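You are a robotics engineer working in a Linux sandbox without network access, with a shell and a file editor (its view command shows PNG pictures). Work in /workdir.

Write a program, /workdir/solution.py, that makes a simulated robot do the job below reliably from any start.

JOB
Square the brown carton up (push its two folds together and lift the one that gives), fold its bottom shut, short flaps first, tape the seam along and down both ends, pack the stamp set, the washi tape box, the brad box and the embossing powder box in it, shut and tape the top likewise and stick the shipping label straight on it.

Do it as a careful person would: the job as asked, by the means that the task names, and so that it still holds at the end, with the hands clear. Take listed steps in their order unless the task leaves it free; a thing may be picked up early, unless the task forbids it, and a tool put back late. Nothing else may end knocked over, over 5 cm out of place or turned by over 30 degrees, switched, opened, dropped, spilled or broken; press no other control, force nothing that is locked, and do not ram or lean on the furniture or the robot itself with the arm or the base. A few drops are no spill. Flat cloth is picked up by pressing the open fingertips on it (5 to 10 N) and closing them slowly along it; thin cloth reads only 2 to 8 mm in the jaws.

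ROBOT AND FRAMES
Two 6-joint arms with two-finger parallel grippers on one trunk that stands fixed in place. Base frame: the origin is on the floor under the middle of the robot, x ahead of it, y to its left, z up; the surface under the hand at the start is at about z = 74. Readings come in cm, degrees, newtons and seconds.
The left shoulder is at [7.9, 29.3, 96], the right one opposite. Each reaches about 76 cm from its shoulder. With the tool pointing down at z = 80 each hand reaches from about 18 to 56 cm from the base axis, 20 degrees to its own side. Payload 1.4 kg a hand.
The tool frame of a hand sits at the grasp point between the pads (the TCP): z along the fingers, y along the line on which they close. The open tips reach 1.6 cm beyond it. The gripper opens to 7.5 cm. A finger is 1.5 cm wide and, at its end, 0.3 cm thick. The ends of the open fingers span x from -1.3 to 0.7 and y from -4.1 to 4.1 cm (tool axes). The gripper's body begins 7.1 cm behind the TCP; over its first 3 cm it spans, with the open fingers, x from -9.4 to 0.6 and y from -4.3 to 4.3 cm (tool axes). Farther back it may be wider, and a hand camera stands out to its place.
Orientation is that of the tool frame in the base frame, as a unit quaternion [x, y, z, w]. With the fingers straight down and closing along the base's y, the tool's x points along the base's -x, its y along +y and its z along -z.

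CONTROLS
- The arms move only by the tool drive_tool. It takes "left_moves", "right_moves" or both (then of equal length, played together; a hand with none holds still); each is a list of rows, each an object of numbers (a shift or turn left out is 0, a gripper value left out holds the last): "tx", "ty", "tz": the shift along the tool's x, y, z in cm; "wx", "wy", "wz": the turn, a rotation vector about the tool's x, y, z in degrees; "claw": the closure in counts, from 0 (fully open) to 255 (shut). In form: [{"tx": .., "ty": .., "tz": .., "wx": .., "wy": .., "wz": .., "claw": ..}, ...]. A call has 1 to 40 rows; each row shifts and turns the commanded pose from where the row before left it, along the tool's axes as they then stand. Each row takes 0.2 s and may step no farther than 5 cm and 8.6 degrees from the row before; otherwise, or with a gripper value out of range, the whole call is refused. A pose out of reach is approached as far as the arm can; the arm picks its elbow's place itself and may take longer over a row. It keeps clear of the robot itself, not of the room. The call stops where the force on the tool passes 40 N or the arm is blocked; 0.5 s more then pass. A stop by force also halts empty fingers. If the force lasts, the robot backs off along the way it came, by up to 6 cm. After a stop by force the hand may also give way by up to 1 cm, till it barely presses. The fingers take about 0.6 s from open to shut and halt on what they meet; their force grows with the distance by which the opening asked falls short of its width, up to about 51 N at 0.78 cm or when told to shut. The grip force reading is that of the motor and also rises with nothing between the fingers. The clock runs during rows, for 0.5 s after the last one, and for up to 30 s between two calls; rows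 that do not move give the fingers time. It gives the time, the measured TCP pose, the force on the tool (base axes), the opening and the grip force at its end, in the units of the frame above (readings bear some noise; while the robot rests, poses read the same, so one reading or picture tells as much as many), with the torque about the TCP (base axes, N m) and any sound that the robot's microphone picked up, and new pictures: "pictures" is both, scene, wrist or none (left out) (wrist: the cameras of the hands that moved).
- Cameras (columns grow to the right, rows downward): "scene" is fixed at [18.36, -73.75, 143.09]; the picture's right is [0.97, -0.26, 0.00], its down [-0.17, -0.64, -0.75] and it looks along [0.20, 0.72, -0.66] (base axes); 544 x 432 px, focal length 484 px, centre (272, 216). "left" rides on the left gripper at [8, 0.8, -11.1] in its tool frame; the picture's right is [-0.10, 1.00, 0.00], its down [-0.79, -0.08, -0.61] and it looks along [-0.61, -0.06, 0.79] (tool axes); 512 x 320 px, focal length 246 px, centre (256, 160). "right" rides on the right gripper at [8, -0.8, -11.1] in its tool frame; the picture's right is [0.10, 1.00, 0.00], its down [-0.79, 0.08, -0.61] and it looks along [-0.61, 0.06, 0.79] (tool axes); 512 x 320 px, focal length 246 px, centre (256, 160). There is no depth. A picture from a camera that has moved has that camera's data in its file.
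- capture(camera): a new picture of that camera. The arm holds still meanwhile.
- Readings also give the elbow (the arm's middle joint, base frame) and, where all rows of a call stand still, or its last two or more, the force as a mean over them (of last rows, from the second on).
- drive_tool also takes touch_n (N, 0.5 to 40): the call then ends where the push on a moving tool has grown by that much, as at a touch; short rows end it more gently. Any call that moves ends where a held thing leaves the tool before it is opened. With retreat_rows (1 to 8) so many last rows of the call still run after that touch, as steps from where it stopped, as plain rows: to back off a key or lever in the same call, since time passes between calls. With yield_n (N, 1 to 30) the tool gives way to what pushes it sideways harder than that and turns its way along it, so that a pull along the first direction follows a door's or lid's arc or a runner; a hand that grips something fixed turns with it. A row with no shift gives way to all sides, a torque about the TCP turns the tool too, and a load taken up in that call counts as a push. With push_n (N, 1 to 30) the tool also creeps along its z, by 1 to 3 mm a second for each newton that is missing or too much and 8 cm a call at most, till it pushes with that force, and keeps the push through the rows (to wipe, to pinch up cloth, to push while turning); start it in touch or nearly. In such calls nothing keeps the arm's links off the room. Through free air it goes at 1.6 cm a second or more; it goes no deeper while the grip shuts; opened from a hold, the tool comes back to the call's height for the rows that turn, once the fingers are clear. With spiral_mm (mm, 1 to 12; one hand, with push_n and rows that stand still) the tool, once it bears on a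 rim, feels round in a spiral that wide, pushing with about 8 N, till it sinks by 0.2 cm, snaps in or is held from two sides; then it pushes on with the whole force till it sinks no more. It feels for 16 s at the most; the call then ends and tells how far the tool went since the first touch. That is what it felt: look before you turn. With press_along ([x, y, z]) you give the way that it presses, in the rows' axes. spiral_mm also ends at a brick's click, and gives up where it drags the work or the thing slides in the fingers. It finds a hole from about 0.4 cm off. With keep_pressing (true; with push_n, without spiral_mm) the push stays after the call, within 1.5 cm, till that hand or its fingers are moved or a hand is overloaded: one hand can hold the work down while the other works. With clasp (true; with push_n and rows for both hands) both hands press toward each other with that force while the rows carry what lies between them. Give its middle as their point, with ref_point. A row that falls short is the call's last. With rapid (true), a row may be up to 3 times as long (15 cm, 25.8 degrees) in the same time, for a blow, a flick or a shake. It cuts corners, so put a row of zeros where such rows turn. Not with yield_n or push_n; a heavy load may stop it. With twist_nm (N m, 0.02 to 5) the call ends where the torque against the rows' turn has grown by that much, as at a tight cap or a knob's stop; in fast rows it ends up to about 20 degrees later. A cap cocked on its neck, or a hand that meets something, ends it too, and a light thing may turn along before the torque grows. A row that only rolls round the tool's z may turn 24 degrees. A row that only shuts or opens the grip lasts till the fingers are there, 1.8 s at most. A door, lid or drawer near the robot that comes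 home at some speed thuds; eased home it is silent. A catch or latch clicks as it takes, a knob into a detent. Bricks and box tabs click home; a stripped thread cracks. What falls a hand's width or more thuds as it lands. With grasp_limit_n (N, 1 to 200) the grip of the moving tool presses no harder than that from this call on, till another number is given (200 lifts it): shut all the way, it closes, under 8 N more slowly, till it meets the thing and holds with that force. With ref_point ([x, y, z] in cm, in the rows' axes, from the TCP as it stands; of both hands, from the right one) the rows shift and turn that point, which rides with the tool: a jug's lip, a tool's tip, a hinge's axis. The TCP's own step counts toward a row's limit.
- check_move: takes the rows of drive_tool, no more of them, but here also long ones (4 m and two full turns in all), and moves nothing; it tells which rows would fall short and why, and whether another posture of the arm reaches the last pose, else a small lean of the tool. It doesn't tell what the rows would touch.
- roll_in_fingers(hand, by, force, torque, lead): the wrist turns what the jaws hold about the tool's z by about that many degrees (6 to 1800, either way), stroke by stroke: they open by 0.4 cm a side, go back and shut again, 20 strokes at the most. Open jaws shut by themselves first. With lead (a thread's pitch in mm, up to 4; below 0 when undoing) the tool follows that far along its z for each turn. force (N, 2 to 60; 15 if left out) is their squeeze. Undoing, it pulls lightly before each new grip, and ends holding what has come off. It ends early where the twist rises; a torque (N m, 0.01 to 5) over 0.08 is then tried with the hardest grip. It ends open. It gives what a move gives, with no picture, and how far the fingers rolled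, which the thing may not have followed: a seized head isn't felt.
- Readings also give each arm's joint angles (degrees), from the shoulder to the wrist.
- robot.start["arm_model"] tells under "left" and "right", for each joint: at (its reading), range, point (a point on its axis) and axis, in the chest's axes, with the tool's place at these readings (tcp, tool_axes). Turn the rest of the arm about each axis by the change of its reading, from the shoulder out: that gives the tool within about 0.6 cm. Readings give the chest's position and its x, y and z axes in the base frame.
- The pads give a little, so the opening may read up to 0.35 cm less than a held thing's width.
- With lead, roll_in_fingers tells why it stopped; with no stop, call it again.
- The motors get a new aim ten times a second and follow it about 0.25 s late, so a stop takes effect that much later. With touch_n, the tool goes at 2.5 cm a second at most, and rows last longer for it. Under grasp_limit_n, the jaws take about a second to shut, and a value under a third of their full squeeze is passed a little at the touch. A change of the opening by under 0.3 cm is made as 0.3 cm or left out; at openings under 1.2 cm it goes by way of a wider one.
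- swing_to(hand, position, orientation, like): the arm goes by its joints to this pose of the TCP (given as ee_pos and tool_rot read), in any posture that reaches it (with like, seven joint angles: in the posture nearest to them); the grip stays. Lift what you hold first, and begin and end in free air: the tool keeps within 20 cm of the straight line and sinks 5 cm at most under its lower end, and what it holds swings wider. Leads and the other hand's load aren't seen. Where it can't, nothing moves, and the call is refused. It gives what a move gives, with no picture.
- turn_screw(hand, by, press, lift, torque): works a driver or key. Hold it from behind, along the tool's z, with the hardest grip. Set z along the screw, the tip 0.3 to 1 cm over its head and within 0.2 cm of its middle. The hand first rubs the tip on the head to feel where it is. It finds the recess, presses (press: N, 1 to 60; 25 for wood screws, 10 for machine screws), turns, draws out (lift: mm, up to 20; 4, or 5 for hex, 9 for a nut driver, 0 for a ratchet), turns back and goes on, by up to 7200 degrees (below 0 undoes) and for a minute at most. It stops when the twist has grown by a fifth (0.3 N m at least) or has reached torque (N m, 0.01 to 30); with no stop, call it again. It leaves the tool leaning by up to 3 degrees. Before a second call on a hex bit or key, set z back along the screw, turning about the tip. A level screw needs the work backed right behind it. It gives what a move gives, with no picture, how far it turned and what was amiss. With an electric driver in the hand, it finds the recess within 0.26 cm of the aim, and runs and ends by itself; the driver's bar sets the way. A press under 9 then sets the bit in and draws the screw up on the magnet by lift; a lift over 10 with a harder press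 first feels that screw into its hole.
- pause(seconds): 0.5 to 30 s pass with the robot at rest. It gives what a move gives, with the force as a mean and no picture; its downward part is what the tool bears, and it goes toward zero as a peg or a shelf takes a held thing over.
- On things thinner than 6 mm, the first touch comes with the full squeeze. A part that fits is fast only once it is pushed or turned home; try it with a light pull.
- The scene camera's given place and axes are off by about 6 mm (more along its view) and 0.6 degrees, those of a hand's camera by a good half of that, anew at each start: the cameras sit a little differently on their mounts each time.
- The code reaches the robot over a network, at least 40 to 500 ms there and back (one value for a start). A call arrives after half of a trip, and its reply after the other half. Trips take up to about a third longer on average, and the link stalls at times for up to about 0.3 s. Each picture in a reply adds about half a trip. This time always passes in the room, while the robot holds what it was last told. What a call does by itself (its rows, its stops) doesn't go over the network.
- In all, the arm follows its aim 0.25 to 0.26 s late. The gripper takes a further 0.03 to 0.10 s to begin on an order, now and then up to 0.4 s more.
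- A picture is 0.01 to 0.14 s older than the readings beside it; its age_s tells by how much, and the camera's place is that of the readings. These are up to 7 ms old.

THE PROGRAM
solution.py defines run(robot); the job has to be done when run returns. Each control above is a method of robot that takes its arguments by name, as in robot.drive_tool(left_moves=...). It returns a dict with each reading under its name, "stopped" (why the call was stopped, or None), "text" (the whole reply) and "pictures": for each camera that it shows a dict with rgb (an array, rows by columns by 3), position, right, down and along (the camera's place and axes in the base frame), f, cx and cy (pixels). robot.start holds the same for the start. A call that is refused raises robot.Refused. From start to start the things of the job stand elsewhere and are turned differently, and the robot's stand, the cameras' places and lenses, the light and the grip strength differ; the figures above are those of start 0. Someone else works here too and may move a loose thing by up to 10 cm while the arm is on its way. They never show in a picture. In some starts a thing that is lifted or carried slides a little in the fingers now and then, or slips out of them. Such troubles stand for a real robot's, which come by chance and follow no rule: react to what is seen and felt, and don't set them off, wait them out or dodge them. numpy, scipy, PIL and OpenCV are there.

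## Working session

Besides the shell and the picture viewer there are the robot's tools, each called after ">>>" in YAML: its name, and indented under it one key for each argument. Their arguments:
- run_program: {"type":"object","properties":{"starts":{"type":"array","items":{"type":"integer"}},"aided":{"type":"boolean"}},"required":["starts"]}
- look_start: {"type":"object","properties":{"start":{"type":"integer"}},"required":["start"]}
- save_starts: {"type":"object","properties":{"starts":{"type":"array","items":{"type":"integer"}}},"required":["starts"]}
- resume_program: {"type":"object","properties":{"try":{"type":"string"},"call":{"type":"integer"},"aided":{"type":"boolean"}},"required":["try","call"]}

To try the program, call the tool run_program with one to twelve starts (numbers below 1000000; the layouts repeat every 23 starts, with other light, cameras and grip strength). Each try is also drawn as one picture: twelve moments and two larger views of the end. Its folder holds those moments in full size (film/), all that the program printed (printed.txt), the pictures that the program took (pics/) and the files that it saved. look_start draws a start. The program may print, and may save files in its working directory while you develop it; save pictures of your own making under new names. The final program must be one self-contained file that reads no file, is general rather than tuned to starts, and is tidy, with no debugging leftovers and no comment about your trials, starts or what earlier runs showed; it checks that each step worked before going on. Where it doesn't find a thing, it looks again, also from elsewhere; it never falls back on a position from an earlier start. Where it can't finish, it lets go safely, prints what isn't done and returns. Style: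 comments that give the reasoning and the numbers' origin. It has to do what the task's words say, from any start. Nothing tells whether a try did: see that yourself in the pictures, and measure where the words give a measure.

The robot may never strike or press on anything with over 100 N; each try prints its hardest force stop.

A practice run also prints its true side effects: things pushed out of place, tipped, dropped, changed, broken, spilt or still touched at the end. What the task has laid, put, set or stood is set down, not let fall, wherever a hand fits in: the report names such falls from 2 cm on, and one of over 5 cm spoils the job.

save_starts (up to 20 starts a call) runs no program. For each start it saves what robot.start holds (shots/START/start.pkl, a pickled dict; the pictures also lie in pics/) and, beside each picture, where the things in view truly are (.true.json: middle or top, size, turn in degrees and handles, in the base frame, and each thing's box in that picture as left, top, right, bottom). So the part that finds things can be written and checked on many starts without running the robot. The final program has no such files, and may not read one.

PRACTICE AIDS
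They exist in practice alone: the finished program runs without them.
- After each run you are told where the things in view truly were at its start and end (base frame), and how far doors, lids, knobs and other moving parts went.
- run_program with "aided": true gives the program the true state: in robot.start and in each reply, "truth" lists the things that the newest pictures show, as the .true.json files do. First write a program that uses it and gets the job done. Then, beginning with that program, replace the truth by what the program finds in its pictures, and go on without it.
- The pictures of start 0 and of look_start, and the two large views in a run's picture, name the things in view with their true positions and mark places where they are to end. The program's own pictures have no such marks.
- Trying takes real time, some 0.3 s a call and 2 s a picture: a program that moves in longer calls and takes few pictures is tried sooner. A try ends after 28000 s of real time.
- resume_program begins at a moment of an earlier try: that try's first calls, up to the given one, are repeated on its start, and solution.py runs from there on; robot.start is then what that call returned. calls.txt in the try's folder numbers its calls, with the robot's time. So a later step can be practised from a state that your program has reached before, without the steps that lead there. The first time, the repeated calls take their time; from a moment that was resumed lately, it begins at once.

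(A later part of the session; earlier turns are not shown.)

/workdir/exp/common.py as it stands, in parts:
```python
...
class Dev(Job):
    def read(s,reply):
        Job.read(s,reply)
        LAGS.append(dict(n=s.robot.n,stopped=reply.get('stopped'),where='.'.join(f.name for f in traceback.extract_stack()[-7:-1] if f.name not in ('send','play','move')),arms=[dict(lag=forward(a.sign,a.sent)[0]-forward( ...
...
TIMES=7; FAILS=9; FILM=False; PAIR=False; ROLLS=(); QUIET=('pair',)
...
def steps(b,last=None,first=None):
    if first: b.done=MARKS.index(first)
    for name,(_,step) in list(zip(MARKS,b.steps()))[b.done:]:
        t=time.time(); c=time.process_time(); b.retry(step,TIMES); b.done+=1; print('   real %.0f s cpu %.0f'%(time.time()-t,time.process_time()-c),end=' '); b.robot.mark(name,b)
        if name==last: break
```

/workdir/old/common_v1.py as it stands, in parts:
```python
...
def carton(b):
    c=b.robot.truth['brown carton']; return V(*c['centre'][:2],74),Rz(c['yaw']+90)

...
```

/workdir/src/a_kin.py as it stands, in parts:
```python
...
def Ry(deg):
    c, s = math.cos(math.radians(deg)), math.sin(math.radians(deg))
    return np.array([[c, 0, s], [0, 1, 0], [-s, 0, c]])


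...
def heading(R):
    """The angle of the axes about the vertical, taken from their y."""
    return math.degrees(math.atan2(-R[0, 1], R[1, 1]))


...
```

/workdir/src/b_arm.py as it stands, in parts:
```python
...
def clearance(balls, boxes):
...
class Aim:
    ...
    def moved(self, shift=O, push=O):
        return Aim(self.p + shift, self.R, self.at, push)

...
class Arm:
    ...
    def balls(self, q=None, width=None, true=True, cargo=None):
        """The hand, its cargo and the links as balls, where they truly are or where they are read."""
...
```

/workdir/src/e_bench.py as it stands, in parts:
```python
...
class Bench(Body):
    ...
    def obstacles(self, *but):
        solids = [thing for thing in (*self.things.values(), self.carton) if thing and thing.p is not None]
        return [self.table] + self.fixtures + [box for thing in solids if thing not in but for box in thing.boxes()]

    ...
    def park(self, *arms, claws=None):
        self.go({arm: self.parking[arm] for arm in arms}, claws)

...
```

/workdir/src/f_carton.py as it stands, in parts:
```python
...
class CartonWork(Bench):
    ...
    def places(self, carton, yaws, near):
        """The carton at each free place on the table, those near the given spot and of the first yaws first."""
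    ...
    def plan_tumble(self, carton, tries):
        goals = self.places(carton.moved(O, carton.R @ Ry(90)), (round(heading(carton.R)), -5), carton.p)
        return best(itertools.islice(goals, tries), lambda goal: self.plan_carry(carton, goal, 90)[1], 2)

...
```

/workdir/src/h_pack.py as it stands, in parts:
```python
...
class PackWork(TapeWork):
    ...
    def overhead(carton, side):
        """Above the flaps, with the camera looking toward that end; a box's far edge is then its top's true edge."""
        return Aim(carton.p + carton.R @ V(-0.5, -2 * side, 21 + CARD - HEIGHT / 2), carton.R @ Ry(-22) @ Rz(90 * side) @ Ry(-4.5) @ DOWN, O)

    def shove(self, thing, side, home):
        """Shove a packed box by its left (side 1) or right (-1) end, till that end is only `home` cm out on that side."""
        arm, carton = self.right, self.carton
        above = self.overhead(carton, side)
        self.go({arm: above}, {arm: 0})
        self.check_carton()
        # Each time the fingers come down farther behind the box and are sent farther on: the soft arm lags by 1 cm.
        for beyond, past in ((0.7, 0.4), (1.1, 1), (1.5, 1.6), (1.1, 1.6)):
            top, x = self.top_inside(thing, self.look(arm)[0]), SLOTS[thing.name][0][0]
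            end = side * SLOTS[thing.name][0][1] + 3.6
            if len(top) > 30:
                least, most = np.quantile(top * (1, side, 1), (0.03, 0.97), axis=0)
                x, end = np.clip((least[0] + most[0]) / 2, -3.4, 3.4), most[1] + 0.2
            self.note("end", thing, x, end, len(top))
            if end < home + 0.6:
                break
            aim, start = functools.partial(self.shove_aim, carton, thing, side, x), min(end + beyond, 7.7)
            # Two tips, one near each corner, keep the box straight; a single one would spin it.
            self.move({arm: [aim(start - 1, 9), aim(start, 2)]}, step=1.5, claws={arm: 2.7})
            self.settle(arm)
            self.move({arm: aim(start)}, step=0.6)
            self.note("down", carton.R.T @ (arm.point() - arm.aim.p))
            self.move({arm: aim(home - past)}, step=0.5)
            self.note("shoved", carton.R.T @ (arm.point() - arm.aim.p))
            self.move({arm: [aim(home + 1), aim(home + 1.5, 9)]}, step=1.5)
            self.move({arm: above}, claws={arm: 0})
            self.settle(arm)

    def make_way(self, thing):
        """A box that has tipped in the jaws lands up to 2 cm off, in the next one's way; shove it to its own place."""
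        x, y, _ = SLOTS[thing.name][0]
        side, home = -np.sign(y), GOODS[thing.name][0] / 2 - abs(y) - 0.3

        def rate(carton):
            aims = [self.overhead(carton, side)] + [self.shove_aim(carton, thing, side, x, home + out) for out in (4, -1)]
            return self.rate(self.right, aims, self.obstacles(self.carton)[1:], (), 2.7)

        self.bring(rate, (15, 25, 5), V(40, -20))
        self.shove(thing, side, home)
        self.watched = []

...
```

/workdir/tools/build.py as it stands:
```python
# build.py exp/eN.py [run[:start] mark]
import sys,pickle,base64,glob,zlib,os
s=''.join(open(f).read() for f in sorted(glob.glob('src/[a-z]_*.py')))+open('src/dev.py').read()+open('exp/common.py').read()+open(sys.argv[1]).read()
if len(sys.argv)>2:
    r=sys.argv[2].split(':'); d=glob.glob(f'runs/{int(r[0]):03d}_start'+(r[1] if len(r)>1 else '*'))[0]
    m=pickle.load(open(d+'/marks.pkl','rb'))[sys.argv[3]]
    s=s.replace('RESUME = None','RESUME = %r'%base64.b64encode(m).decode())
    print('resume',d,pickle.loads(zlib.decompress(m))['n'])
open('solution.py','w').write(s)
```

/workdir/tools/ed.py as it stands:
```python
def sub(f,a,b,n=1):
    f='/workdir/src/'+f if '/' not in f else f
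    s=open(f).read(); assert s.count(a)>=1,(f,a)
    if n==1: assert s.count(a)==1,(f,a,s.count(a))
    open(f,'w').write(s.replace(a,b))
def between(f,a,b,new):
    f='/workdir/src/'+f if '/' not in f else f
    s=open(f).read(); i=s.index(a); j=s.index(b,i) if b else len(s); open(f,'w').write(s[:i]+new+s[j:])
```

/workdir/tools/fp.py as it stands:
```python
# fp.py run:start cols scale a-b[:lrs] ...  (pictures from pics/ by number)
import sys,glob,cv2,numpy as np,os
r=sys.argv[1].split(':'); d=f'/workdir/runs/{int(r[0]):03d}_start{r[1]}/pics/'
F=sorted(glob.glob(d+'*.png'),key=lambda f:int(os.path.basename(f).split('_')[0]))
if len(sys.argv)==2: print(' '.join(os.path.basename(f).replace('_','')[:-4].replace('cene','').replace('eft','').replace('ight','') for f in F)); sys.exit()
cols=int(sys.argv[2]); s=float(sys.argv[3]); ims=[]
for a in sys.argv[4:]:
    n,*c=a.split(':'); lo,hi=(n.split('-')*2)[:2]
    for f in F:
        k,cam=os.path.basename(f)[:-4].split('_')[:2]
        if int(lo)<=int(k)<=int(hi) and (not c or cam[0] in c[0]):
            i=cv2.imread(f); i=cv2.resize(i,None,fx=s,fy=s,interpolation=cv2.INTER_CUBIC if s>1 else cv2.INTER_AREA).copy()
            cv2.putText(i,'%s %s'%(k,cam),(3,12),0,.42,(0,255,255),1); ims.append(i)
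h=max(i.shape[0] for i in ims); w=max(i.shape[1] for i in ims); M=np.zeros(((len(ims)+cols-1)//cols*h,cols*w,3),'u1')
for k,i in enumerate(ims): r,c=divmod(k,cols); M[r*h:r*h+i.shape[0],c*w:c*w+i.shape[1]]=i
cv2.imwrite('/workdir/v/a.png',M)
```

```bash
cd /workdir; python - <<'E'
exec(open('tools/ed.py').read())
sub('src/f_carton.py','''        goals = self.places(carton.moved(O, carton.R @ Ry(90)), (round(heading(carton.R)), -5), carton.p)
''','''        """It may land 3 cm farther out than it is aimed, and a box there would prop it up."""
        boxes = self.obstacles(self.carton)[1 + len(self.fixtures):]
        goals = self.places(carton.moved(O, carton.R @ Ry(90)), (round(heading(carton.R)), -5), carton.p)
        goals = (goal for goal in goals if clearance(goal.balls() + (3, 0, 0, 0), boxes) > 0)
''')
f='src/h_pack.py'
sub(f,'''        above = self.overhead(carton, side)
''','''        above = self.overhead(carton, side)
        self.park(self.left)
''')
sub(f,'/ 2 - abs(y) - 0.3','/ 2 - abs(y) + 0.1')
E
export OMP_NUM_THREADS=1 OPENBLAS_NUM_THREADS=1; cp /tmp/dry.txt /tmp/dry_old.txt; (python tools/world.py all > /tmp/dry.txt 2>&1 &) ; python tools/fp.py 144:96 4 0.72 990:s 1009:s 1031:s 1033:s 1072:s 1075:s 1091:s 1093:s 1109:s 1111:s 1127:s 1129:s 1144:s 1162:s 1185:s 1227:s 1250:s 1292:s 1333:s 1379:s; cat src/g_tape.py
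```

```text
# ---------------------------------------------------------------------- taping

# The gun's handle is taken with the camera over the roll: only so can the wrist turn it nose down.
GRIP, HOLD, HANDLE_WIDTH = V(-5.8, -1.7, -0.4), Ry(-20) @ np.diag([1.0, -1.0, -1.0]), 2.1
GUN_WEIGHT, GUN_MIDDLE = 4.5, V(2.5, 0, 0)
GUN_BALLS = np.array([(*p, 2.8) for p in ring(ROLL, 2.3)[::3]] + [(x, -1.8, 0, 1.7) for x in range(-14, -2, 3)]
                     + [(*p, z, 1.3) for p in (ROLLER[:2], (12.5, -2.8), (10.5, -3.5)) for z in (-1.6, 0, 1.6)])
NOSE_DOWN = frame(-X, -Z)  # the gun's axes in the carton's
# The roller's way: y, z over the rim, the gun's lean, and the push along y and downward. The roller's radius
# is 1.2. On the far wall the gun has to lean by over 50 degrees, or its blade meets the rim and cuts.
WALL, TOP, TAIL, NEAR_LEAN, FAR_LEAN = END + 1.2, CARD + 1.5, 5.6, 20, -55
OWN_TAIL = 3.2  # lower down the roller may be on the other strip's tail, and a snap there means no gap
FIRST_HALF = [(-7, 15), (-3.5, 5)]
SECOND_HALF = [(0, -5), (3, -15), (6, -33), (9.5, FAR_LEAN)]
CUT = [(WALL + 1.5, -5.3, -45), (WALL + 4, -4, -33), (WALL + 3, 5, -22)]
STICK, PRESS = 6, 15  # N: tape takes from about 4 on; the left hand keeps the carton from sliding away under that
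BAND = np.linspace(V(10.3, -2, 0.1), V(13.1, -5.9, 0.1), 8)  # the middle of the tape between the roll and the roller
TAPE_WIDTH = 4.8
LEANS = (0, 12, 25)  # degrees off upright at which the handle can be taken, with the lower fingertip clear of the table
CREEP = V(0, -0.8, -1.3)  # cm and degrees by which the gun creeps on its rim as it is tipped up and laid down again


class TapeWork(CartonWork):
    def __init__(self, robot):
        super().__init__(robot)
        self.gun_home = self.gun_rest = None
        self.hold = HOLD  # the tool's axes in the gun's frame
        self.steer = 0.0  # how far beside the seam the roller is sent, so that it runs on it
        self.strips, self.strip_laid = 0, False

    def gun_point(self, point, p, G, push=O):
        """The aim that brings this point of the held gun to p, with the gun's axes G."""
        return Aim(p, G @ self.hold, (point - GRIP) @ self.hold, push)

    def held_gun(self):
        """Its load and its shape in the tool's axes."""
        return (GUN_WEIGHT, (GUN_MIDDLE - GRIP) @ self.hold), np.c_[(GUN_BALLS[:, :3] - GRIP) @ self.hold, GUN_BALLS[:, 3]]

    def bear_gun(self):
        self.right.load, self.right.cargo = self.held_gun()

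    # ------------------------------------------------------- the gun on the table

    def slide_aim(self, place, way, share=0.0):
        """The fingers on the handle. Leaning outward, they reach 8 cm farther; they straighten up along the slide."""
        back, pitch, lean = way[0], way[1], way[2] * (1 - share)
        p, G = self.gun.on_table(place)
        return Aim(p + G @ V(-back, *GRIP[1:]) + 1.9 * sin(lean) * Z, G @ Rx(-lean) @ Ry(-pitch) @ DOWN, O)

    def plan_slide(self, start, goal, leans=(0,)):
        def rate(way):
            aims = [self.slide_aim(start, way), self.slide_aim(goal, way, 1)]
            aims += [backed(aim, 10) for aim in aims]
            return self.rate(self.right, aims, self.obstacles(self.gun)[1:], (), 5) - way[2] / 14

        return best([(back, pitch, lean) for lean in leans for back in (7.5, 10, 12.5) for pitch in (0, 15, -10, 30)], rate, 3)

    def slide_gun(self, goal):
        arm, start = self.right, self.gun.place()
        way, rating = self.plan_slide(start, goal, LEANS)
        self.note("slide", way, rating)
        if rating < -0.5:
            raise Trouble("the tape gun is out of reach")
        width = HANDLE_WIDTH + 2.3 * sin(way[2])  # leaning jaws hold it by its edges
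        self.seize(arm, self.gun, lambda place: self.slide_aim(place, way), 5.5, width)
        self.move({arm: [self.slide_aim(start + share * (goal - start), way, share) for share in (0.33, 0.67, 1)]}, 1, 3)
        self.settle(arm, within=0.6)
        self.gun.p, self.gun.R = self.gun.on_table(goal)
        self.let_go(arm, 5)
        self.watch(self.gun, arm)

    def lift_aims(self, place, tip):
        """The gun would sag in the jaws if lifted flat, so it is first tipped up on the rim of its roll.

        The rim is drawn back meanwhile, or the roll would swing over by its own width and push the carton.
        """
        p, G = self.gun.on_table(place)
        rim = ROLL + V(0, 4.9, -2.8)
        aims = [self.gun_point(rim, p + G @ (rim - 6.5 * sin(angle) * Y), G @ Rx(-angle)) for angle in (0, tip)]
        return aims + [aims[1].moved(9 * Z)]

    def plan_lift(self, place):
        def rate(tip):
            aims = self.lift_aims(place, tip)
            boxes = self.obstacles(self.gun)[1:]
            with as_if_holding(self.right, self.held_gun()[0], NOTHING):
                rating = self.rate(self.right, aims[1:], boxes, (), 5)
            return min(rating, self.rate(self.right, [aims[0], backed(aims[0], 10)], boxes, (), 5)) * min(1, tip / 60)**2

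        return best((60, 52, 45), rate, 2.6)  # tipped by more than 64 degrees, it would not fall back flat if it slipped

    def stage_gun(self):
        """Slide it aside, out of the carton's way, and turn it till the wrist can take it."""
        self.watch(self.gun, self.right)
        start = self.gun.place()
        if self.gun_home is None:
            self.gun_home = start
        roll = self.gun.on_table(self.gun_home)[0] + Rz(self.gun_home[2]) @ ROLL
        boxes, model = self.obstacles(self.gun)[1:] + STAND, make_things()["tape gun"]

        def rate(place):
            model.p, model.R = model.on_table(place)
            balls = np.c_[model.p + GUN_BALLS[:, :3] @ model.R.T, GUN_BALLS[:, 3]]
            stretch = norm((model.p - shoulder(-1))[:2]) - 48  # farther out the arm sags by over 6 cm under the gun
            rating = min(self.plan_lift(place)[1] - max(stretch, 0) / 5, 1 + clearance(balls, boxes))
            return min(rating, self.plan_slide(start, place, LEANS)[1], self.plan_slide(self.gun_home, place)[1]) \
                if rating > 0 else rating

        # The table is only known to reach as far as the handle lay, 6 cm beyond the roll's middle.
        options = sorted(itertools.product(range(0, -17, -4), (-6, -3, 0, 3), range(10, 71, 5)),
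                         key=lambda o: -o[0] / 2 + 2 * o[1] + o[2] / 5)
        places = [V(*(roll + V(dx, dy, 0) - Rz(self.gun_home[2] + a) @ ROLL)[:2], self.gun_home[2] + a)
                  for dx, dy, a in options if roll[0] + dx > self.near_edge + 3]
        goal, rating = best(places, rate, 2.6)
        self.note("stage", start, goal, rating)
        if rating < 0:
            raise Trouble("no place from which to take the tape gun")
        self.slide_gun(goal)

    def restore_gun(self):
        for _ in range(3):
            self.watch(self.gun, self.right)
            off = self.gun.place() - self.gun_home
            if norm(off[:2]) < 2 and abs(wrap(off[2])) < 10:
                return
            self.slide_gun(self.gun.place() - V(*off[:2], wrap(off[2])))
        raise Trouble("the tape gun is not back in its place")

    def take_gun(self):
        arm = self.right
        self.watch(self.gun, arm)
        if self.plan_lift(self.gun.place())[1] < 0.5:
            self.stage_gun()
        tip = self.plan_lift(self.gun.place())[0]
        self.seize(arm, self.gun, lambda place: self.lift_aims(place, tip)[0], 5.5, HANDLE_WIDTH)
        _, tipped, up = self.lift_aims(self.gun.place(), tip)
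        self.move({arm: tipped}, swing=4)
        self.bear_gun()
        self.gun_rest, self.gun.p = self.gun.place() - CREEP, None
        self.put_back, arm.release = self.lay_gun_down, None
        self.move({arm: [up.moved(FROM_ABOVE), up]}, step=0.9)

    def lay_gun_down(self):
        arm = self.right
        flat, tipped, up = self.lift_aims(self.gun_rest, self.plan_lift(self.gun_rest)[0])
        if arm.width > HANDLE_WIDTH / 2:
            self.go({arm: up}, pace=0.7)
            self.move({arm: tipped}, step=1)
            arm.load = None
            self.move({arm: flat}, swing=4)
        self.gun.p, self.gun.R = self.gun.on_table(self.gun_rest)
        self.hold = HOLD
        self.let_go(arm, 5.5)

    # -------------------------------------------------------- the gun in the hand

    def measure_gun(self, views):
        """The gun turns in the jaws at times, and the roller has to keep within 1.4 cm of the seam.

        The band of tape is found in the same pictures as the carton, so the camera's own error cancels.
        """
        p, R = self.right.pose()
        across, angles = np.arange(-3.9, 4, 0.2), np.arange(-25, 25, 0.25)
        inside = np.abs(across) < TAPE_WIDTH / 2
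        points = p + np.array([(BAND[:, None] + across[:, None] * Z - GRIP) @ (R @ HOLD.T @ Ry(a)).T for a in angles])
        scores = sum(view.shows("tape", points).mean(1) @ np.where(inside, 1, -1.5) for view in views) / inside.sum()
        if scores.max() < 0.4:
            raise Trouble("cannot see how the tape gun sits in the hand")
        angle = angles[scores > 0.85 * scores.max()].mean()
        self.hold = Ry(-angle) @ HOLD
        self.bear_gun()
        self.note("gun", angle, scores.max(), len(views))
        if abs(angle) > 12:
            raise Trouble("the tape gun has turned in the jaws")

    def gun_aim(self, carton, y, z, lean, along=0.0, down=0.0):
        G = carton.R
        return self.gun_point(ROLLER, carton.p + G @ V(0, y, HEIGHT / 2 + z), G @ Rx(lean) @ NOSE_DOWN, G @ V(0, along, -down))

    @staticmethod
    def press_aim(carton, way, up=0.0, force=0.0):
        """The left fingertips on the top, at x and y, the hand swung, laid over and rolled so far."""
        x, y, swing, lean, roll = way
        return Aim(carton.p + carton.R @ V(x, y, HEIGHT / 2 + CARD + up),
                   carton.R @ Rz(-swing) @ Rx(-lean) @ Rz(-roll) @ DOWN,
                   V(0.6, 0, 1.6) if roll > 45 else V(-0.3, 0.3, 1.6), -force * Z)

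    def plan_taping(self, carton):
        """The left hand first holds both flaps ahead of the gun, then the far one beside the gun's way."""
        shut = carton.folded(0, 90, 90)
        boxes, left, right = self.obstacles(self.carton, self.gun), self.left, self.right
        top = [(y, TOP, lean, 1, STICK) for y, lean in FIRST_HALF[-1:] + SECOND_HALF[1::2]]
        keys = [(-WALL - 2.5, -TAIL, NEAR_LEAN), (-WALL, -TAIL, NEAR_LEAN, STICK), *top, (WALL, -2, FAR_LEAN, -STICK),
                (WALL, -TAIL, FAR_LEAN, -STICK), *CUT[1:]]
        near, far = ([self.gun_aim(shut, *key) for key in part] for part in (keys[:3], keys[2:]))
        with as_if_holding(right, *self.held_gun()):
            ratings = [self.rate(right, near + far[1:], boxes, (), HANDLE_WIDTH)]
            if ratings[0] < -0.5:
                return None, ratings[0]

            def rate(way, guns, width, force):
                aims = [self.press_aim(shut, way, *key) for key in ((0,), (0, force), (6.5 if width else 3,))]
                rating = self.rate(left, aims, boxes, shut.boxes(), width)
                widths = {left: width / 2, right: HANDLE_WIDTH}
                return min(rating, *(2 * self.apart({left: aims[1], right: gun}, widths) - 1 for gun in guns)) \
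                    if rating > 0 else rating

            ahead = best([(0, 6, 0, lean, 90) for lean in (40, 48, 32, 56)], lambda way: rate(way, near, 7, PRESS), 2.5)
            # Held nearer to its corner, the carton would swing round under the roller's push on the far wall.
            beside = best([(5.6, y, swing, lean, roll) for y in (6, 4) for lean in (77, 68, 55) for roll in (90, 15)
                           for swing in (40, 50, 60, 30, 20)], lambda way: rate(way, far, 0, PRESS), 2)
        return (ahead[0], beside[0]), min(*ratings, ahead[1], 2 * beside[1])

    def roll(self, *keys, step=0.5):
        """Move the roller through these keys; gives the y and z that it has got to."""
        carton, aside = self.carton, (-0.7, 0, 0, 0.7)[self.strips % 4]  # a third and fourth strip try beside the first
        aims = [self.gun_aim(carton, *key) for key in keys]
        self.move({self.right: [aim.moved((self.steer + aside) * carton.R[:, 0], aim.push) for aim in aims]}, step=step, swing=3)
        x, y, z = carton.R.T @ (self.right.point() - carton.p) - HEIGHT / 2 * Z
        self.steer = np.clip(self.steer - 0.6 * (x - aside), -1, 1)
        self.note("roll", keys[-1], V(x, y, z))
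        return y, z

    def roll_along(self, keys, y, z):
        """Along the top, from the height that the roller has been found at, so that it presses as much as told."""
        for goal, lean in keys:
            if goal > y:
                y, z = self.roll((goal, min(z, TOP + 0.5), lean, 1, STICK))
                if y < goal - 2 or z < 0.3 and y < 8:
                    raise Trouble("the roller does not run along the top")
        return z

    def roll_up(self):
        """Up the near wall. The arm is soft, so the wall is felt for and the roller pressed down only past the rim."""
        wall = self.roll((-WALL, -TAIL, NEAR_LEAN), (-WALL, -TAIL, NEAR_LEAN, 4))[0]
        if abs(wall + WALL) > 2.5:
            raise Trouble("the roller missed the carton's end")
        for force in STICK + V(0, 2):
            self.roll((wall, -TAIL, NEAR_LEAN, force), (wall, -OWN_TAIL, NEAR_LEAN, force, -1))
            if "rip" in self.heard:
                break
        else:
            raise Trouble("the tape does not take")
        self.heard = []
        self.roll((wall, -1, NEAR_LEAN, force, -1), (wall, -0.5, NEAR_LEAN, 4, -1))
        y = wall
        for height in np.arange(0.2, 4, 0.6):
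            y, z = self.roll((max(wall, y - 1.2), height, NEAR_LEAN, 3, -0.5))
            if y > wall + 2.4 and z > 0.8:  # its axle is a whole radius past the rim
                return self.roll_along(FIRST_HALF, *self.roll((y, TOP, NEAR_LEAN, 0.5, STICK)))
        raise Trouble("the roller does not get over the rim")

    def roll_down(self, top):
        """Over the far rim till the roller drops, and only well below it hard against the wall, or it would jump back up."""
        top = self.roll_along(SECOND_HALF[:-1], -END, top)
        wall, z = self.roll((SECOND_HALF[-1][0], top, FAR_LEAN, 1, STICK))
        for ahead in np.arange(10, 15, 0.7):
            if z < top - 0.9:
                break
            wall, z = self.roll((ahead, top, FAR_LEAN, 0.5, 3), step=0.3)
        else:
            raise Trouble("the roller does not find the far rim")
        before = len(self.heard)
        for down in np.arange(2.5, 7, 0.6):
            wall, z = self.roll((wall, min(z, top - down), FAR_LEAN, -1.5, 0.5), step=0.3)
            if z < top - 2.6:
                break
        else:
            raise Trouble("the roller does not get down the far end")
        self.roll((wall, min(z, -1.5), FAR_LEAN, -STICK, 1), (wall, min(z, -OWN_TAIL), FAR_LEAN, -STICK, 1), step=0.3)
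        whole = "snap" not in self.heard and "rip" in self.heard[before:] and self.heard.count("rip") >= 8
        self.note("heard", self.heard)
        self.roll((wall, -TAIL, FAR_LEAN, -STICK, 1), step=0.3)
        return whole

    def lay_strip(self):
        """Up the near end, along the seam, down the far end. Tape rips as it comes off the roll, and snaps at a gap."""
        left, right = self.arms
        waiting = [self.gun_aim(self.carton, -WALL - gap, z, NEAR_LEAN) for z in (1, -2, -5) for gap in (6, 4.5)]
        self.go({right: best(waiting, lambda aim: self.rate(right, [aim], self.obstacles(), (), HANDLE_WIDTH), 2.5)[0]}, pace=0.7)
        points = np.vstack([self.carton.corners()[::3], np.tile(right.point(), (12, 1))])
        views = sum((self.peer(left, points, 30, 46, unit(self.carton.R @ V(0, -slant, -1)), 0.2) for slant in (0.2, 0.7)), [])
        self.measure_gun(self.watch_carton(left, views=views))
        carton = self.carton
        ways, rating = self.plan_taping(carton)
        if rating < -0.5:
            raise Trouble("no room for the tape gun")
        ahead, beside = ways

        def press(way, *keys):
            self.move({left: [self.press_aim(carton, way, *key) for key in keys]}, step=0.8)
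            self.note("press", carton.R.T @ (left.point() - left.aim.p))

        def hold(way, width, *keys):
            """A stretched arm gives so far that the robot takes it for blocked; then less force has to do."""
            for force in (PRESS, 10, 8, 6.5):
                with contextlib.suppress(Stopped):
                    press(way, *keys, (0, force))
                    if left.point()[2] > left.aim.p[2] + 1.8:
                        raise Trouble("the long flaps do not lie down")
                    return self.grip({left: width})
                keys = ()
            raise Trouble("the left hand cannot hold the carton down")

        self.go({left: self.press_aim(carton, ahead, 8)}, {left: 7})
        self.check_carton()
        self.watched, self.doubts = [], [carton.folded(0, 54, 54), carton.folded(0, 90, 90)]
        hold(ahead, 3.5, (6.5,), (3, 3), (0, 9))
        carton.flaps[0, ::2], self.heard, self.steer = 90, [], 0
        self.strips += 1
        self.move({right: [self.gun_aim(carton, -WALL - gap, -TAIL, NEAR_LEAN) for gap in (4, 2.5)]})
        self.settle(right)
        top = self.roll_up()
        press(ahead, (0,), (4,))
        self.go({left: self.press_aim(carton, beside, 3)}, {left: 0})
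        hold(beside, 0, (0,))
        whole = self.roll_down(top)
        try:
            self.roll(*CUT)
        finally:
            self.strip_laid = whole and "snap" in self.heard
        press(beside, (0,), (3,))
        self.park(left)
        if not self.strip_laid:
            raise Trouble("the tape did not stick all the way")

    def bare_spots(self, views, path, normal):
        """How many points of a line on the carton are no redder than the card beside it in any picture that has them.

        Seen at a slant, the tape still raises red against green by 7 %; bare card differs by 2 %.
        """
        carton, most = self.carton, np.full(len(path), np.nan)
        for view in views:
            points = carton.p + (path[:, None] + np.outer((-4.2, -3.6, -1.2, -0.6, 0.6, 1.2, 3.6, 4.2), X)) @ carton.R.T
            pixels = view.project(points)
            if unit(view.eye[0] - points.mean((0, 1))) @ carton.R @ normal > 0.3:
                red = np.log(cv2.GaussianBlur(view.rgb, (0, 0), 0.8)[view.index(pixels)] + 4.0) @ V(1, -1, 0)
                redder = red[:, 2:6].mean(1) - np.maximum(red[:, :2].mean(1), red[:, 6:].mean(1))
                most = np.fmax(most, np.where(view.sees(pixels).all(1), redder, np.nan))
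        self.note("bare", normal, 100 * most)
        return (most < 0.04).sum()

    def check_tape(self):
        """Look at the seam and at both ends."""
        carton = self.carton
        ends = {arm: V(0, arm.sign * END, HEIGHT / 2) - np.outer((1, 2, 3, 4), Z) for arm in self.arms}
        views = sum((self.peer(arm, carton.p + ends[arm] @ carton.R.T, 22, 44, unit(carton.R @ V(0, -arm.sign, -1)), 0.3)
                     for arm in self.arms), [])
        views += self.watch_carton(*self.arms)
        bare = self.bare_spots(views, V(0, 0, HEIGHT / 2 + CARD) + np.outer(np.arange(-9, 10), Y), Z)
        if bare + sum(self.bare_spots(views, ends[arm], arm.sign * Y) for arm in self.arms) > 1:
            self.strip_laid = False
            raise Trouble("there is a gap in the tape")

    def tape(self):
        if not self.strip_laid:
            self.bring(lambda carton: self.plan_taping(carton)[1], (35, 28, 42, 20), V(43, -18))
            self.take_gun()
            self.lay_strip()
            self.lay_gun_down()
        self.check_tape()
        self.strips, self.strip_laid = 0, False
```

View /workdir/v/a.png

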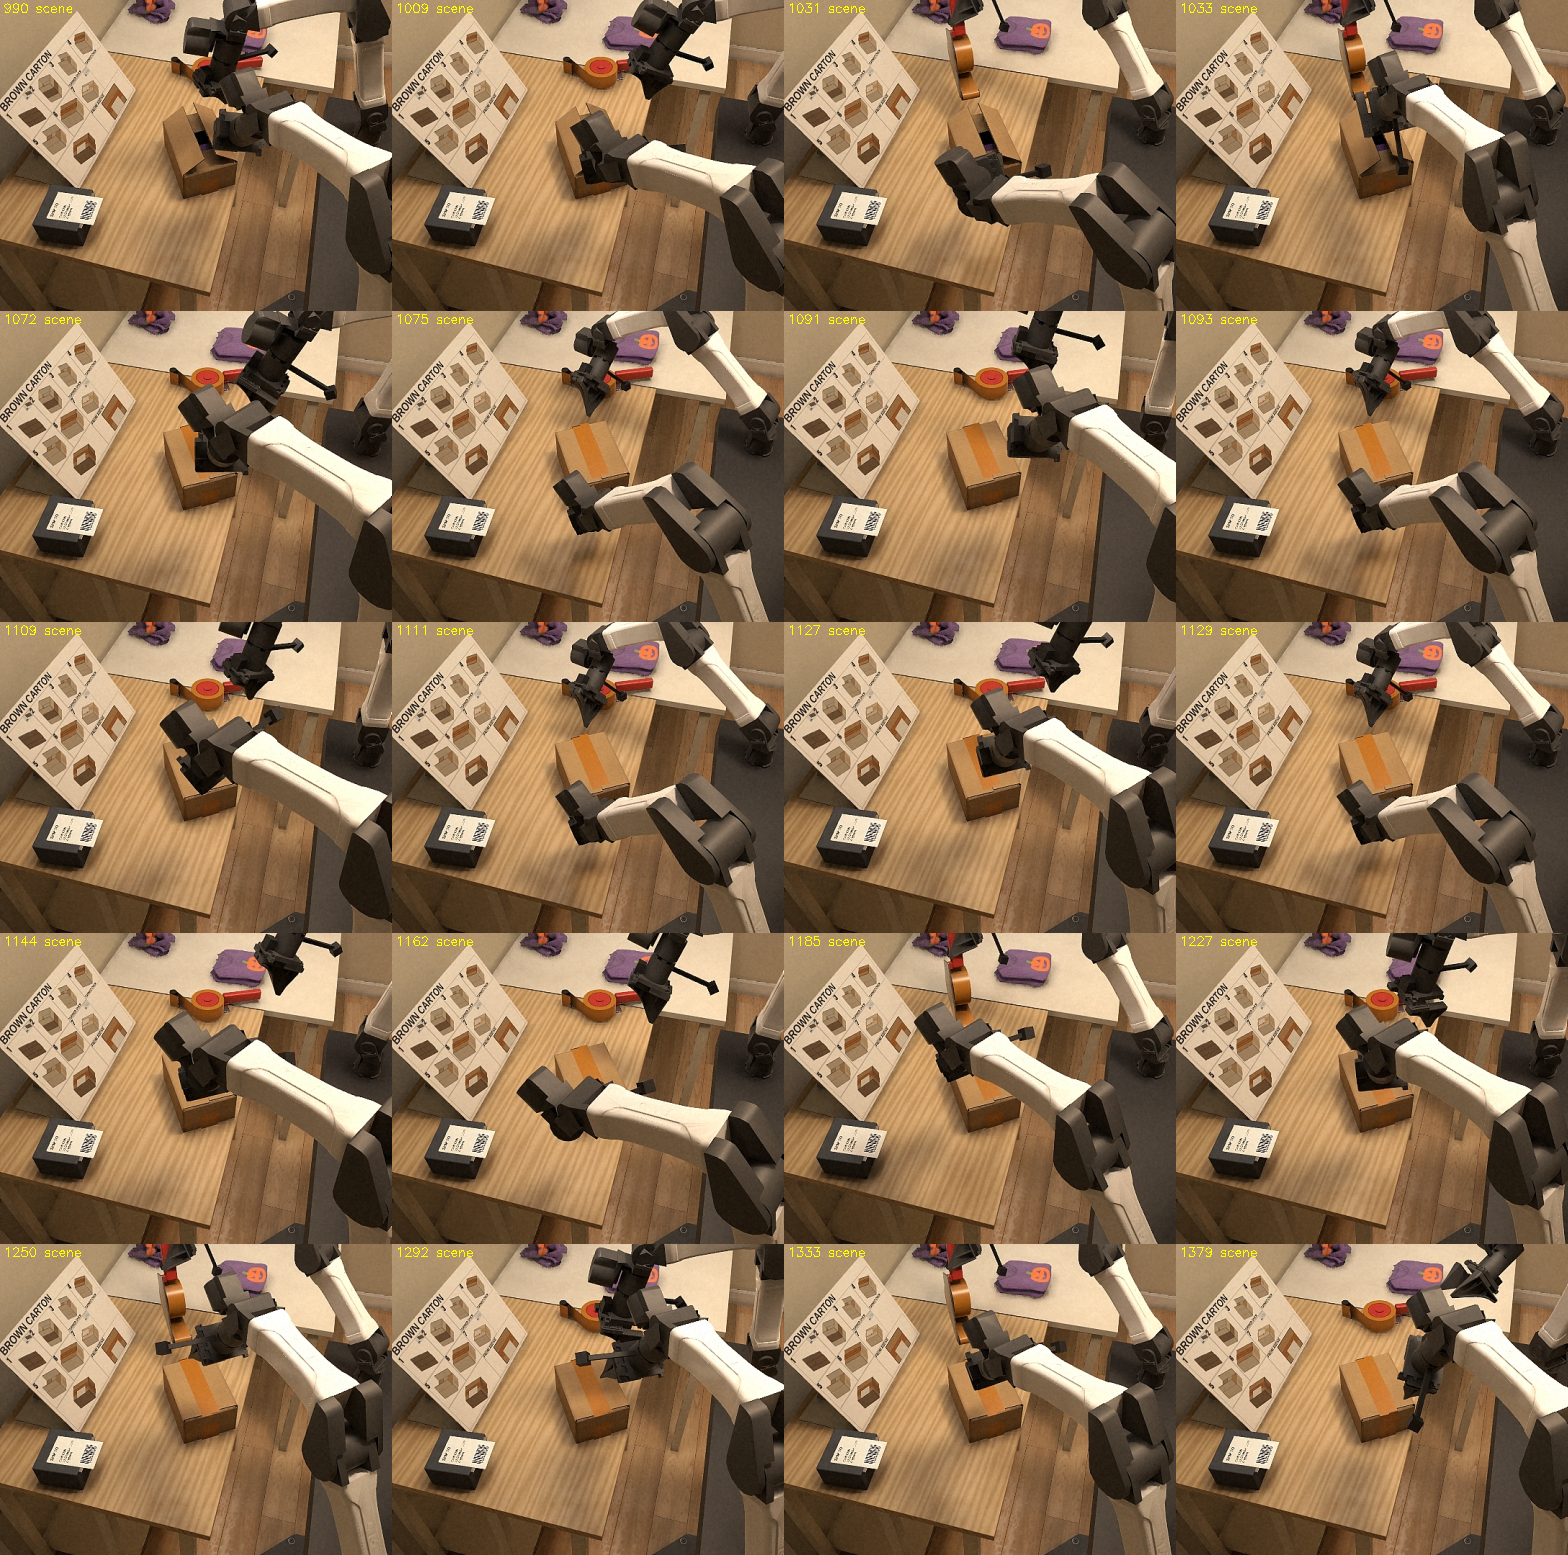

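```bash
cd /workdir; cat > exp/u2.py <<'E'
FAILS=8; TIMES=5; QUIET=('pair','confirm','reach','check','inside','seize')
def main(b):
    steps(b,'spread')
    if b.near_edge>33: steps(b,'taped2')
E
python tools/build.py exp/u2.py; grep -h "near\|stage" runs/1[23]*_start{4,27,50,73}/log.txt | head -5
```

```text
#56 stage [57.7 -52.1 10.1] [54.2 -59.0 25.1] 3.0 
   real 19 s cpu 1 MARK staged 70 t 134.6
grep: runs/1[23]*_start4/log.txt: No such file or directory
grep: runs/1[23]*_start50/log.txt: No such file or directory
grep: runs/1[23]*_start73/log.txt: No such file or directory
```

>>> run_program:
  starts: [94,96]
  aided: true

```text
start 94: the program ran to its end; ended at 1030 s after 464 calls; force stops 0; side effects: none; picture: runs/146_start94/film.png
truly, at the start (base frame, cm): brown carton middle [29.1, -13.9, 74.2], turned -68.0 degrees; stamp set middle [29.1, 4.6, 75.5], turned 161.0 degrees; brown carton inside top [25.3, -15.5, 81.3], turned -68.0 degrees; washi tape box middle [23.1, 16.6, 75.9], turned -5.0 degrees; brad box middle [41.5, 8.3, 75.2], turned -69.0 degrees; embossing powder box middle [49.5, -10.8, 75.7], turned -55.0 degrees; shipping label middle [53.1, 12.2, 81.5], turned -93.0 degrees; brown carton back wall middle [34.5, -26.9, 75.1], turned to 178.0 degrees (shut 90.0, open 0.0); brown carton back bottom flap middle [26.7, -30.1, 75.1], turned to 0.0 degrees (shut 90.0, open 0.0); brown carton back top flap middle [42.2, -23.7, 75.1], turned to 0.0 degrees (shut 90.0, open 0.0); brown carton front bottom flap middle [21.4, -17.1, 74.2], turned to 0.0 degrees (shut 90.0, open 0.0); brown carton left wall middle [28.0, -11.1, 74.8], turned to 2.0 degrees (shut 90.0, open 0.0); brown carton left bottom flap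 middle [20.6, -14.2, 74.8], turned to 0.0 degrees (shut 90.0, open 0.0); brown carton front top flap middle [36.9, -10.7, 74.2], turned to 0.0 degrees (shut 90.0, open 0.0); brown carton left top flap middle [35.4, -8.1, 74.8], turned to 0.0 degrees (shut 90.0, open 0.0); red tape gun middle [37.4, -46.9, 76.9], turned 10.0 degrees
truly, at the end (base frame, cm): brown carton middle [38.9, -21.4, 79.0], turned -76.0 degrees; stamp set middle [29.1, 4.6, 75.5], turned 161.0 degrees; brown carton inside top [31.9, -23.2, 74.8], turned -76.0 degrees; washi tape box middle [23.1, 16.6, 75.9], turned -5.0 degrees; brad box middle [41.5, 8.3, 75.2], turned -69.0 degrees; embossing powder box middle [49.5, -10.8, 75.7], turned -55.0 degrees; shipping label middle [53.1, 12.2, 81.5], turned -93.0 degrees; brown carton back top flap middle [25.1, -25.4, 87.4], turned to 0.9 degrees (shut 90.0, open 0.0); brown carton left top flap middle [29.0, -12.1, 86.6], turned to -25.8 degrees (shut 90.0, open 0.0); brown carton right top flap middle [35.0, -34.8, 86.6], turned to -26.4 degrees (shut 90.0, open 0.0); brown carton back wall middle [25.1, -25.4, 79.0], turned to 91.8 degrees (shut 90.0, open 0.0); brown carton front top flap middle [38.9, -21.4, 87.4], turned to -0.3 degrees (shut 90.0, open 0.0); brown carton left wall middle [29.4, -13.6, 79.0], turned to 88.2 degrees (shut 90.0, open 0.0); brown carton right wall middle [34.5, -33.3, 79.0], turned to 88.2 degrees (shut 90.0, open 0.0); brown carton back bottom flap middle [28.5, -24.5, 74.2], turned to 90.3 degrees (shut 90.0, open 0.0); brown carton right bottom flap middle [33.5, -29.9, 74.8], turned to 94.6 degrees (shut 90.0, open 0.0)
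truly, parts that move: brown carton back wall turns from 90 (shut) to 0 (open) degrees: 178 at the start, 45 to 178 on the way, 91.8 at the end; brown carton back bottom flap turns from 90 (shut) to 0 (open) degrees: 0 at the start, -0.1 to 90.6 on the way, 90.3 at the end; brown carton back top flap turns from 90 (shut) to 0 (open) degrees: 0 at the start, -1.1 to 1.7 on the way, 0.9 at the end; brown carton front bottom flap turns from 90 (shut) to 0 (open) degrees: 0 at the start, -0.2 to 90.6 on the way, 90.4 at the end; brown carton left wall turns from 90 (shut) to 0 (open) degrees: 2 at the start, 2 to 135 on the way, 88.2 at the end; brown carton left bottom flap turns from 90 (shut) to 0 (open) degrees: 0 at the start, 0 to 157 on the way, 92.5 at the end; brown carton front top flap turns from 90 (shut) to 0 (open) degrees: 0 at the start, -1.3 to 2.1 on the way, -0.3 at the end; brown carton left top flap turns from 90 (shut) to 0 (open) degrees: 0 at the start, -55.7 to 3.5 on the way, -25.8 at the end

start 96: the program ran to its end; ended at 964 s after 430 calls; force stops 0; side effects: order box back is still touched; order box left bottom is still touched; order box back bottom is still touched; picture: runs/146_start96/film.png
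truly, at the start (base frame, cm): brown carton middle [47.5, -17.9, 74.2], turned -93.0 degrees; stamp set middle [49.8, 0.1, 75.5], turned 96.0 degrees; brown carton inside top [43.3, -17.7, 81.3], turned -93.0 degrees; washi tape box middle [46.1, 9.4, 75.9], turned -21.0 degrees; brad box middle [59.7, -3.0, 75.2], turned -45.0 degrees; embossing powder box middle [56.8, 10.4, 75.7], turned 0.0 degrees; shipping label middle [71.3, 7.1, 81.5], turned -84.0 degrees; brown carton left bottom flap middle [39.7, -14.5, 74.8], turned to 0.0 degrees (shut 90.0, open 0.0); brown carton front bottom flap middle [39.2, -17.5, 74.2], turned to 0.0 degrees (shut 90.0, open 0.0); brown carton left wall middle [47.7, -14.9, 74.8], turned to 2.0 degrees (shut 90.0, open 0.0); brown carton back bottom flap middle [38.5, -31.5, 75.1], turned to 0.0 degrees (shut 90.0, open 0.0); brown carton back wall middle [46.9, -31.9, 75.1], turned to 178.0 degrees (shut 90.0, open 0.0); brown carton left top flap middle [55.7, -15.3, 74.8], turned to 0.0 degrees (shut 90.0, open 0.0); brown carton front top flap middle [55.9, -18.3, 74.2], turned to 0.0 degrees (shut 90.0, open 0.0); brown carton back top flap middle [55.2, -32.3, 75.1], turned to 0.0 degrees (shut 90.0, open 0.0)
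truly, at the end (base frame, cm): brown carton middle [37.8, 6.5, 98.1], turned -120.0 degrees; stamp set middle [49.7, 0.7, 75.5], turned 95.0 degrees; brown carton inside top [39.0, 0.6, 103.8], turned -120.0 degrees; washi tape box middle [46.1, 9.4, 75.9], turned -21.0 degrees; brad box middle [59.7, -3.0, 75.2], turned -45.0 degrees; embossing powder box middle [56.8, 10.4, 75.7], turned 0.0 degrees; shipping label middle [71.3, 7.1, 81.5], turned -84.0 degrees; brown carton back bottom flap middle [39.4, -4.9, 108.5], turned to 19.0 degrees (shut 90.0, open 0.0); brown carton back wall middle [45.9, -4.1, 103.4], turned to 92.7 degrees (shut 90.0, open 0.0); brown carton left bottom flap middle [42.4, 5.4, 107.1], turned to 114.1 degrees (shut 90.0, open 0.0); brown carton left wall middle [45.9, 8.1, 107.1], turned to 87.3 degrees (shut 90.0, open 0.0); brown carton back top flap middle [51.8, -2.3, 97.7], turned to 2.0 degrees (shut 90.0, open 0.0); brown carton right bottom flap middle [36.4, -4.2, 99.5], turned to 95.6 degrees (shut 90.0, open 0.0); brown carton front bottom flap middle [33.0, 3.8, 104.2], turned to 26.5 degrees (shut 90.0, open 0.0); brown carton left top flap middle [51.6, 9.8, 101.8], turned to -1.0 degrees (shut 90.0, open 0.0); brown carton right wall middle [37.8, -5.6, 94.5], turned to 87.3 degrees (shut 90.0, open 0.0)
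truly, parts that move: brown carton left bottom flap turns from 90 (shut) to 0 (open) degrees: 0 at the start, 0 to 157.4 on the way, 114.1 at the end; brown carton front bottom flap turns from 90 (shut) to 0 (open) degrees: 0 at the start, -1.6 to 59.6 on the way, 26.5 at the end; brown carton left wall turns from 90 (shut) to 0 (open) degrees: 2 at the start, 2 to 135 on the way, 87.3 at the end; brown carton back bottom flap turns from 90 (shut) to 0 (open) degrees: 0 at the start, -1.5 to 90.5 on the way, 19 at the end; brown carton back wall turns from 90 (shut) to 0 (open) degrees: 178 at the start, 45 to 178 on the way, 92.7 at the end; brown carton left top flap turns from 90 (shut) to 0 (open) degrees: 0 at the start, -1.3 to 9.8 on the way, -1 at the end; brown carton front top flap turns from 90 (shut) to 0 (open) degrees: 0 at the start, -2.8 to 1.7 on the way, 0.7 at the end; brown carton back top flap turns from 90 (shut) to 0 (open) degrees: 0 at the start, -2.1 to 15.6 on the way, 2 at the end
recover in shut1 # 190
recover in shut1 # 255
recover in taped1 # 325
recover in taped1 # 361
recover in taped1 # 383
recover in taped1 # 405
FAILED 5 aise Trouble("cannot make out the carton")
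<run_path>.Trouble: cannot make out the carton
```

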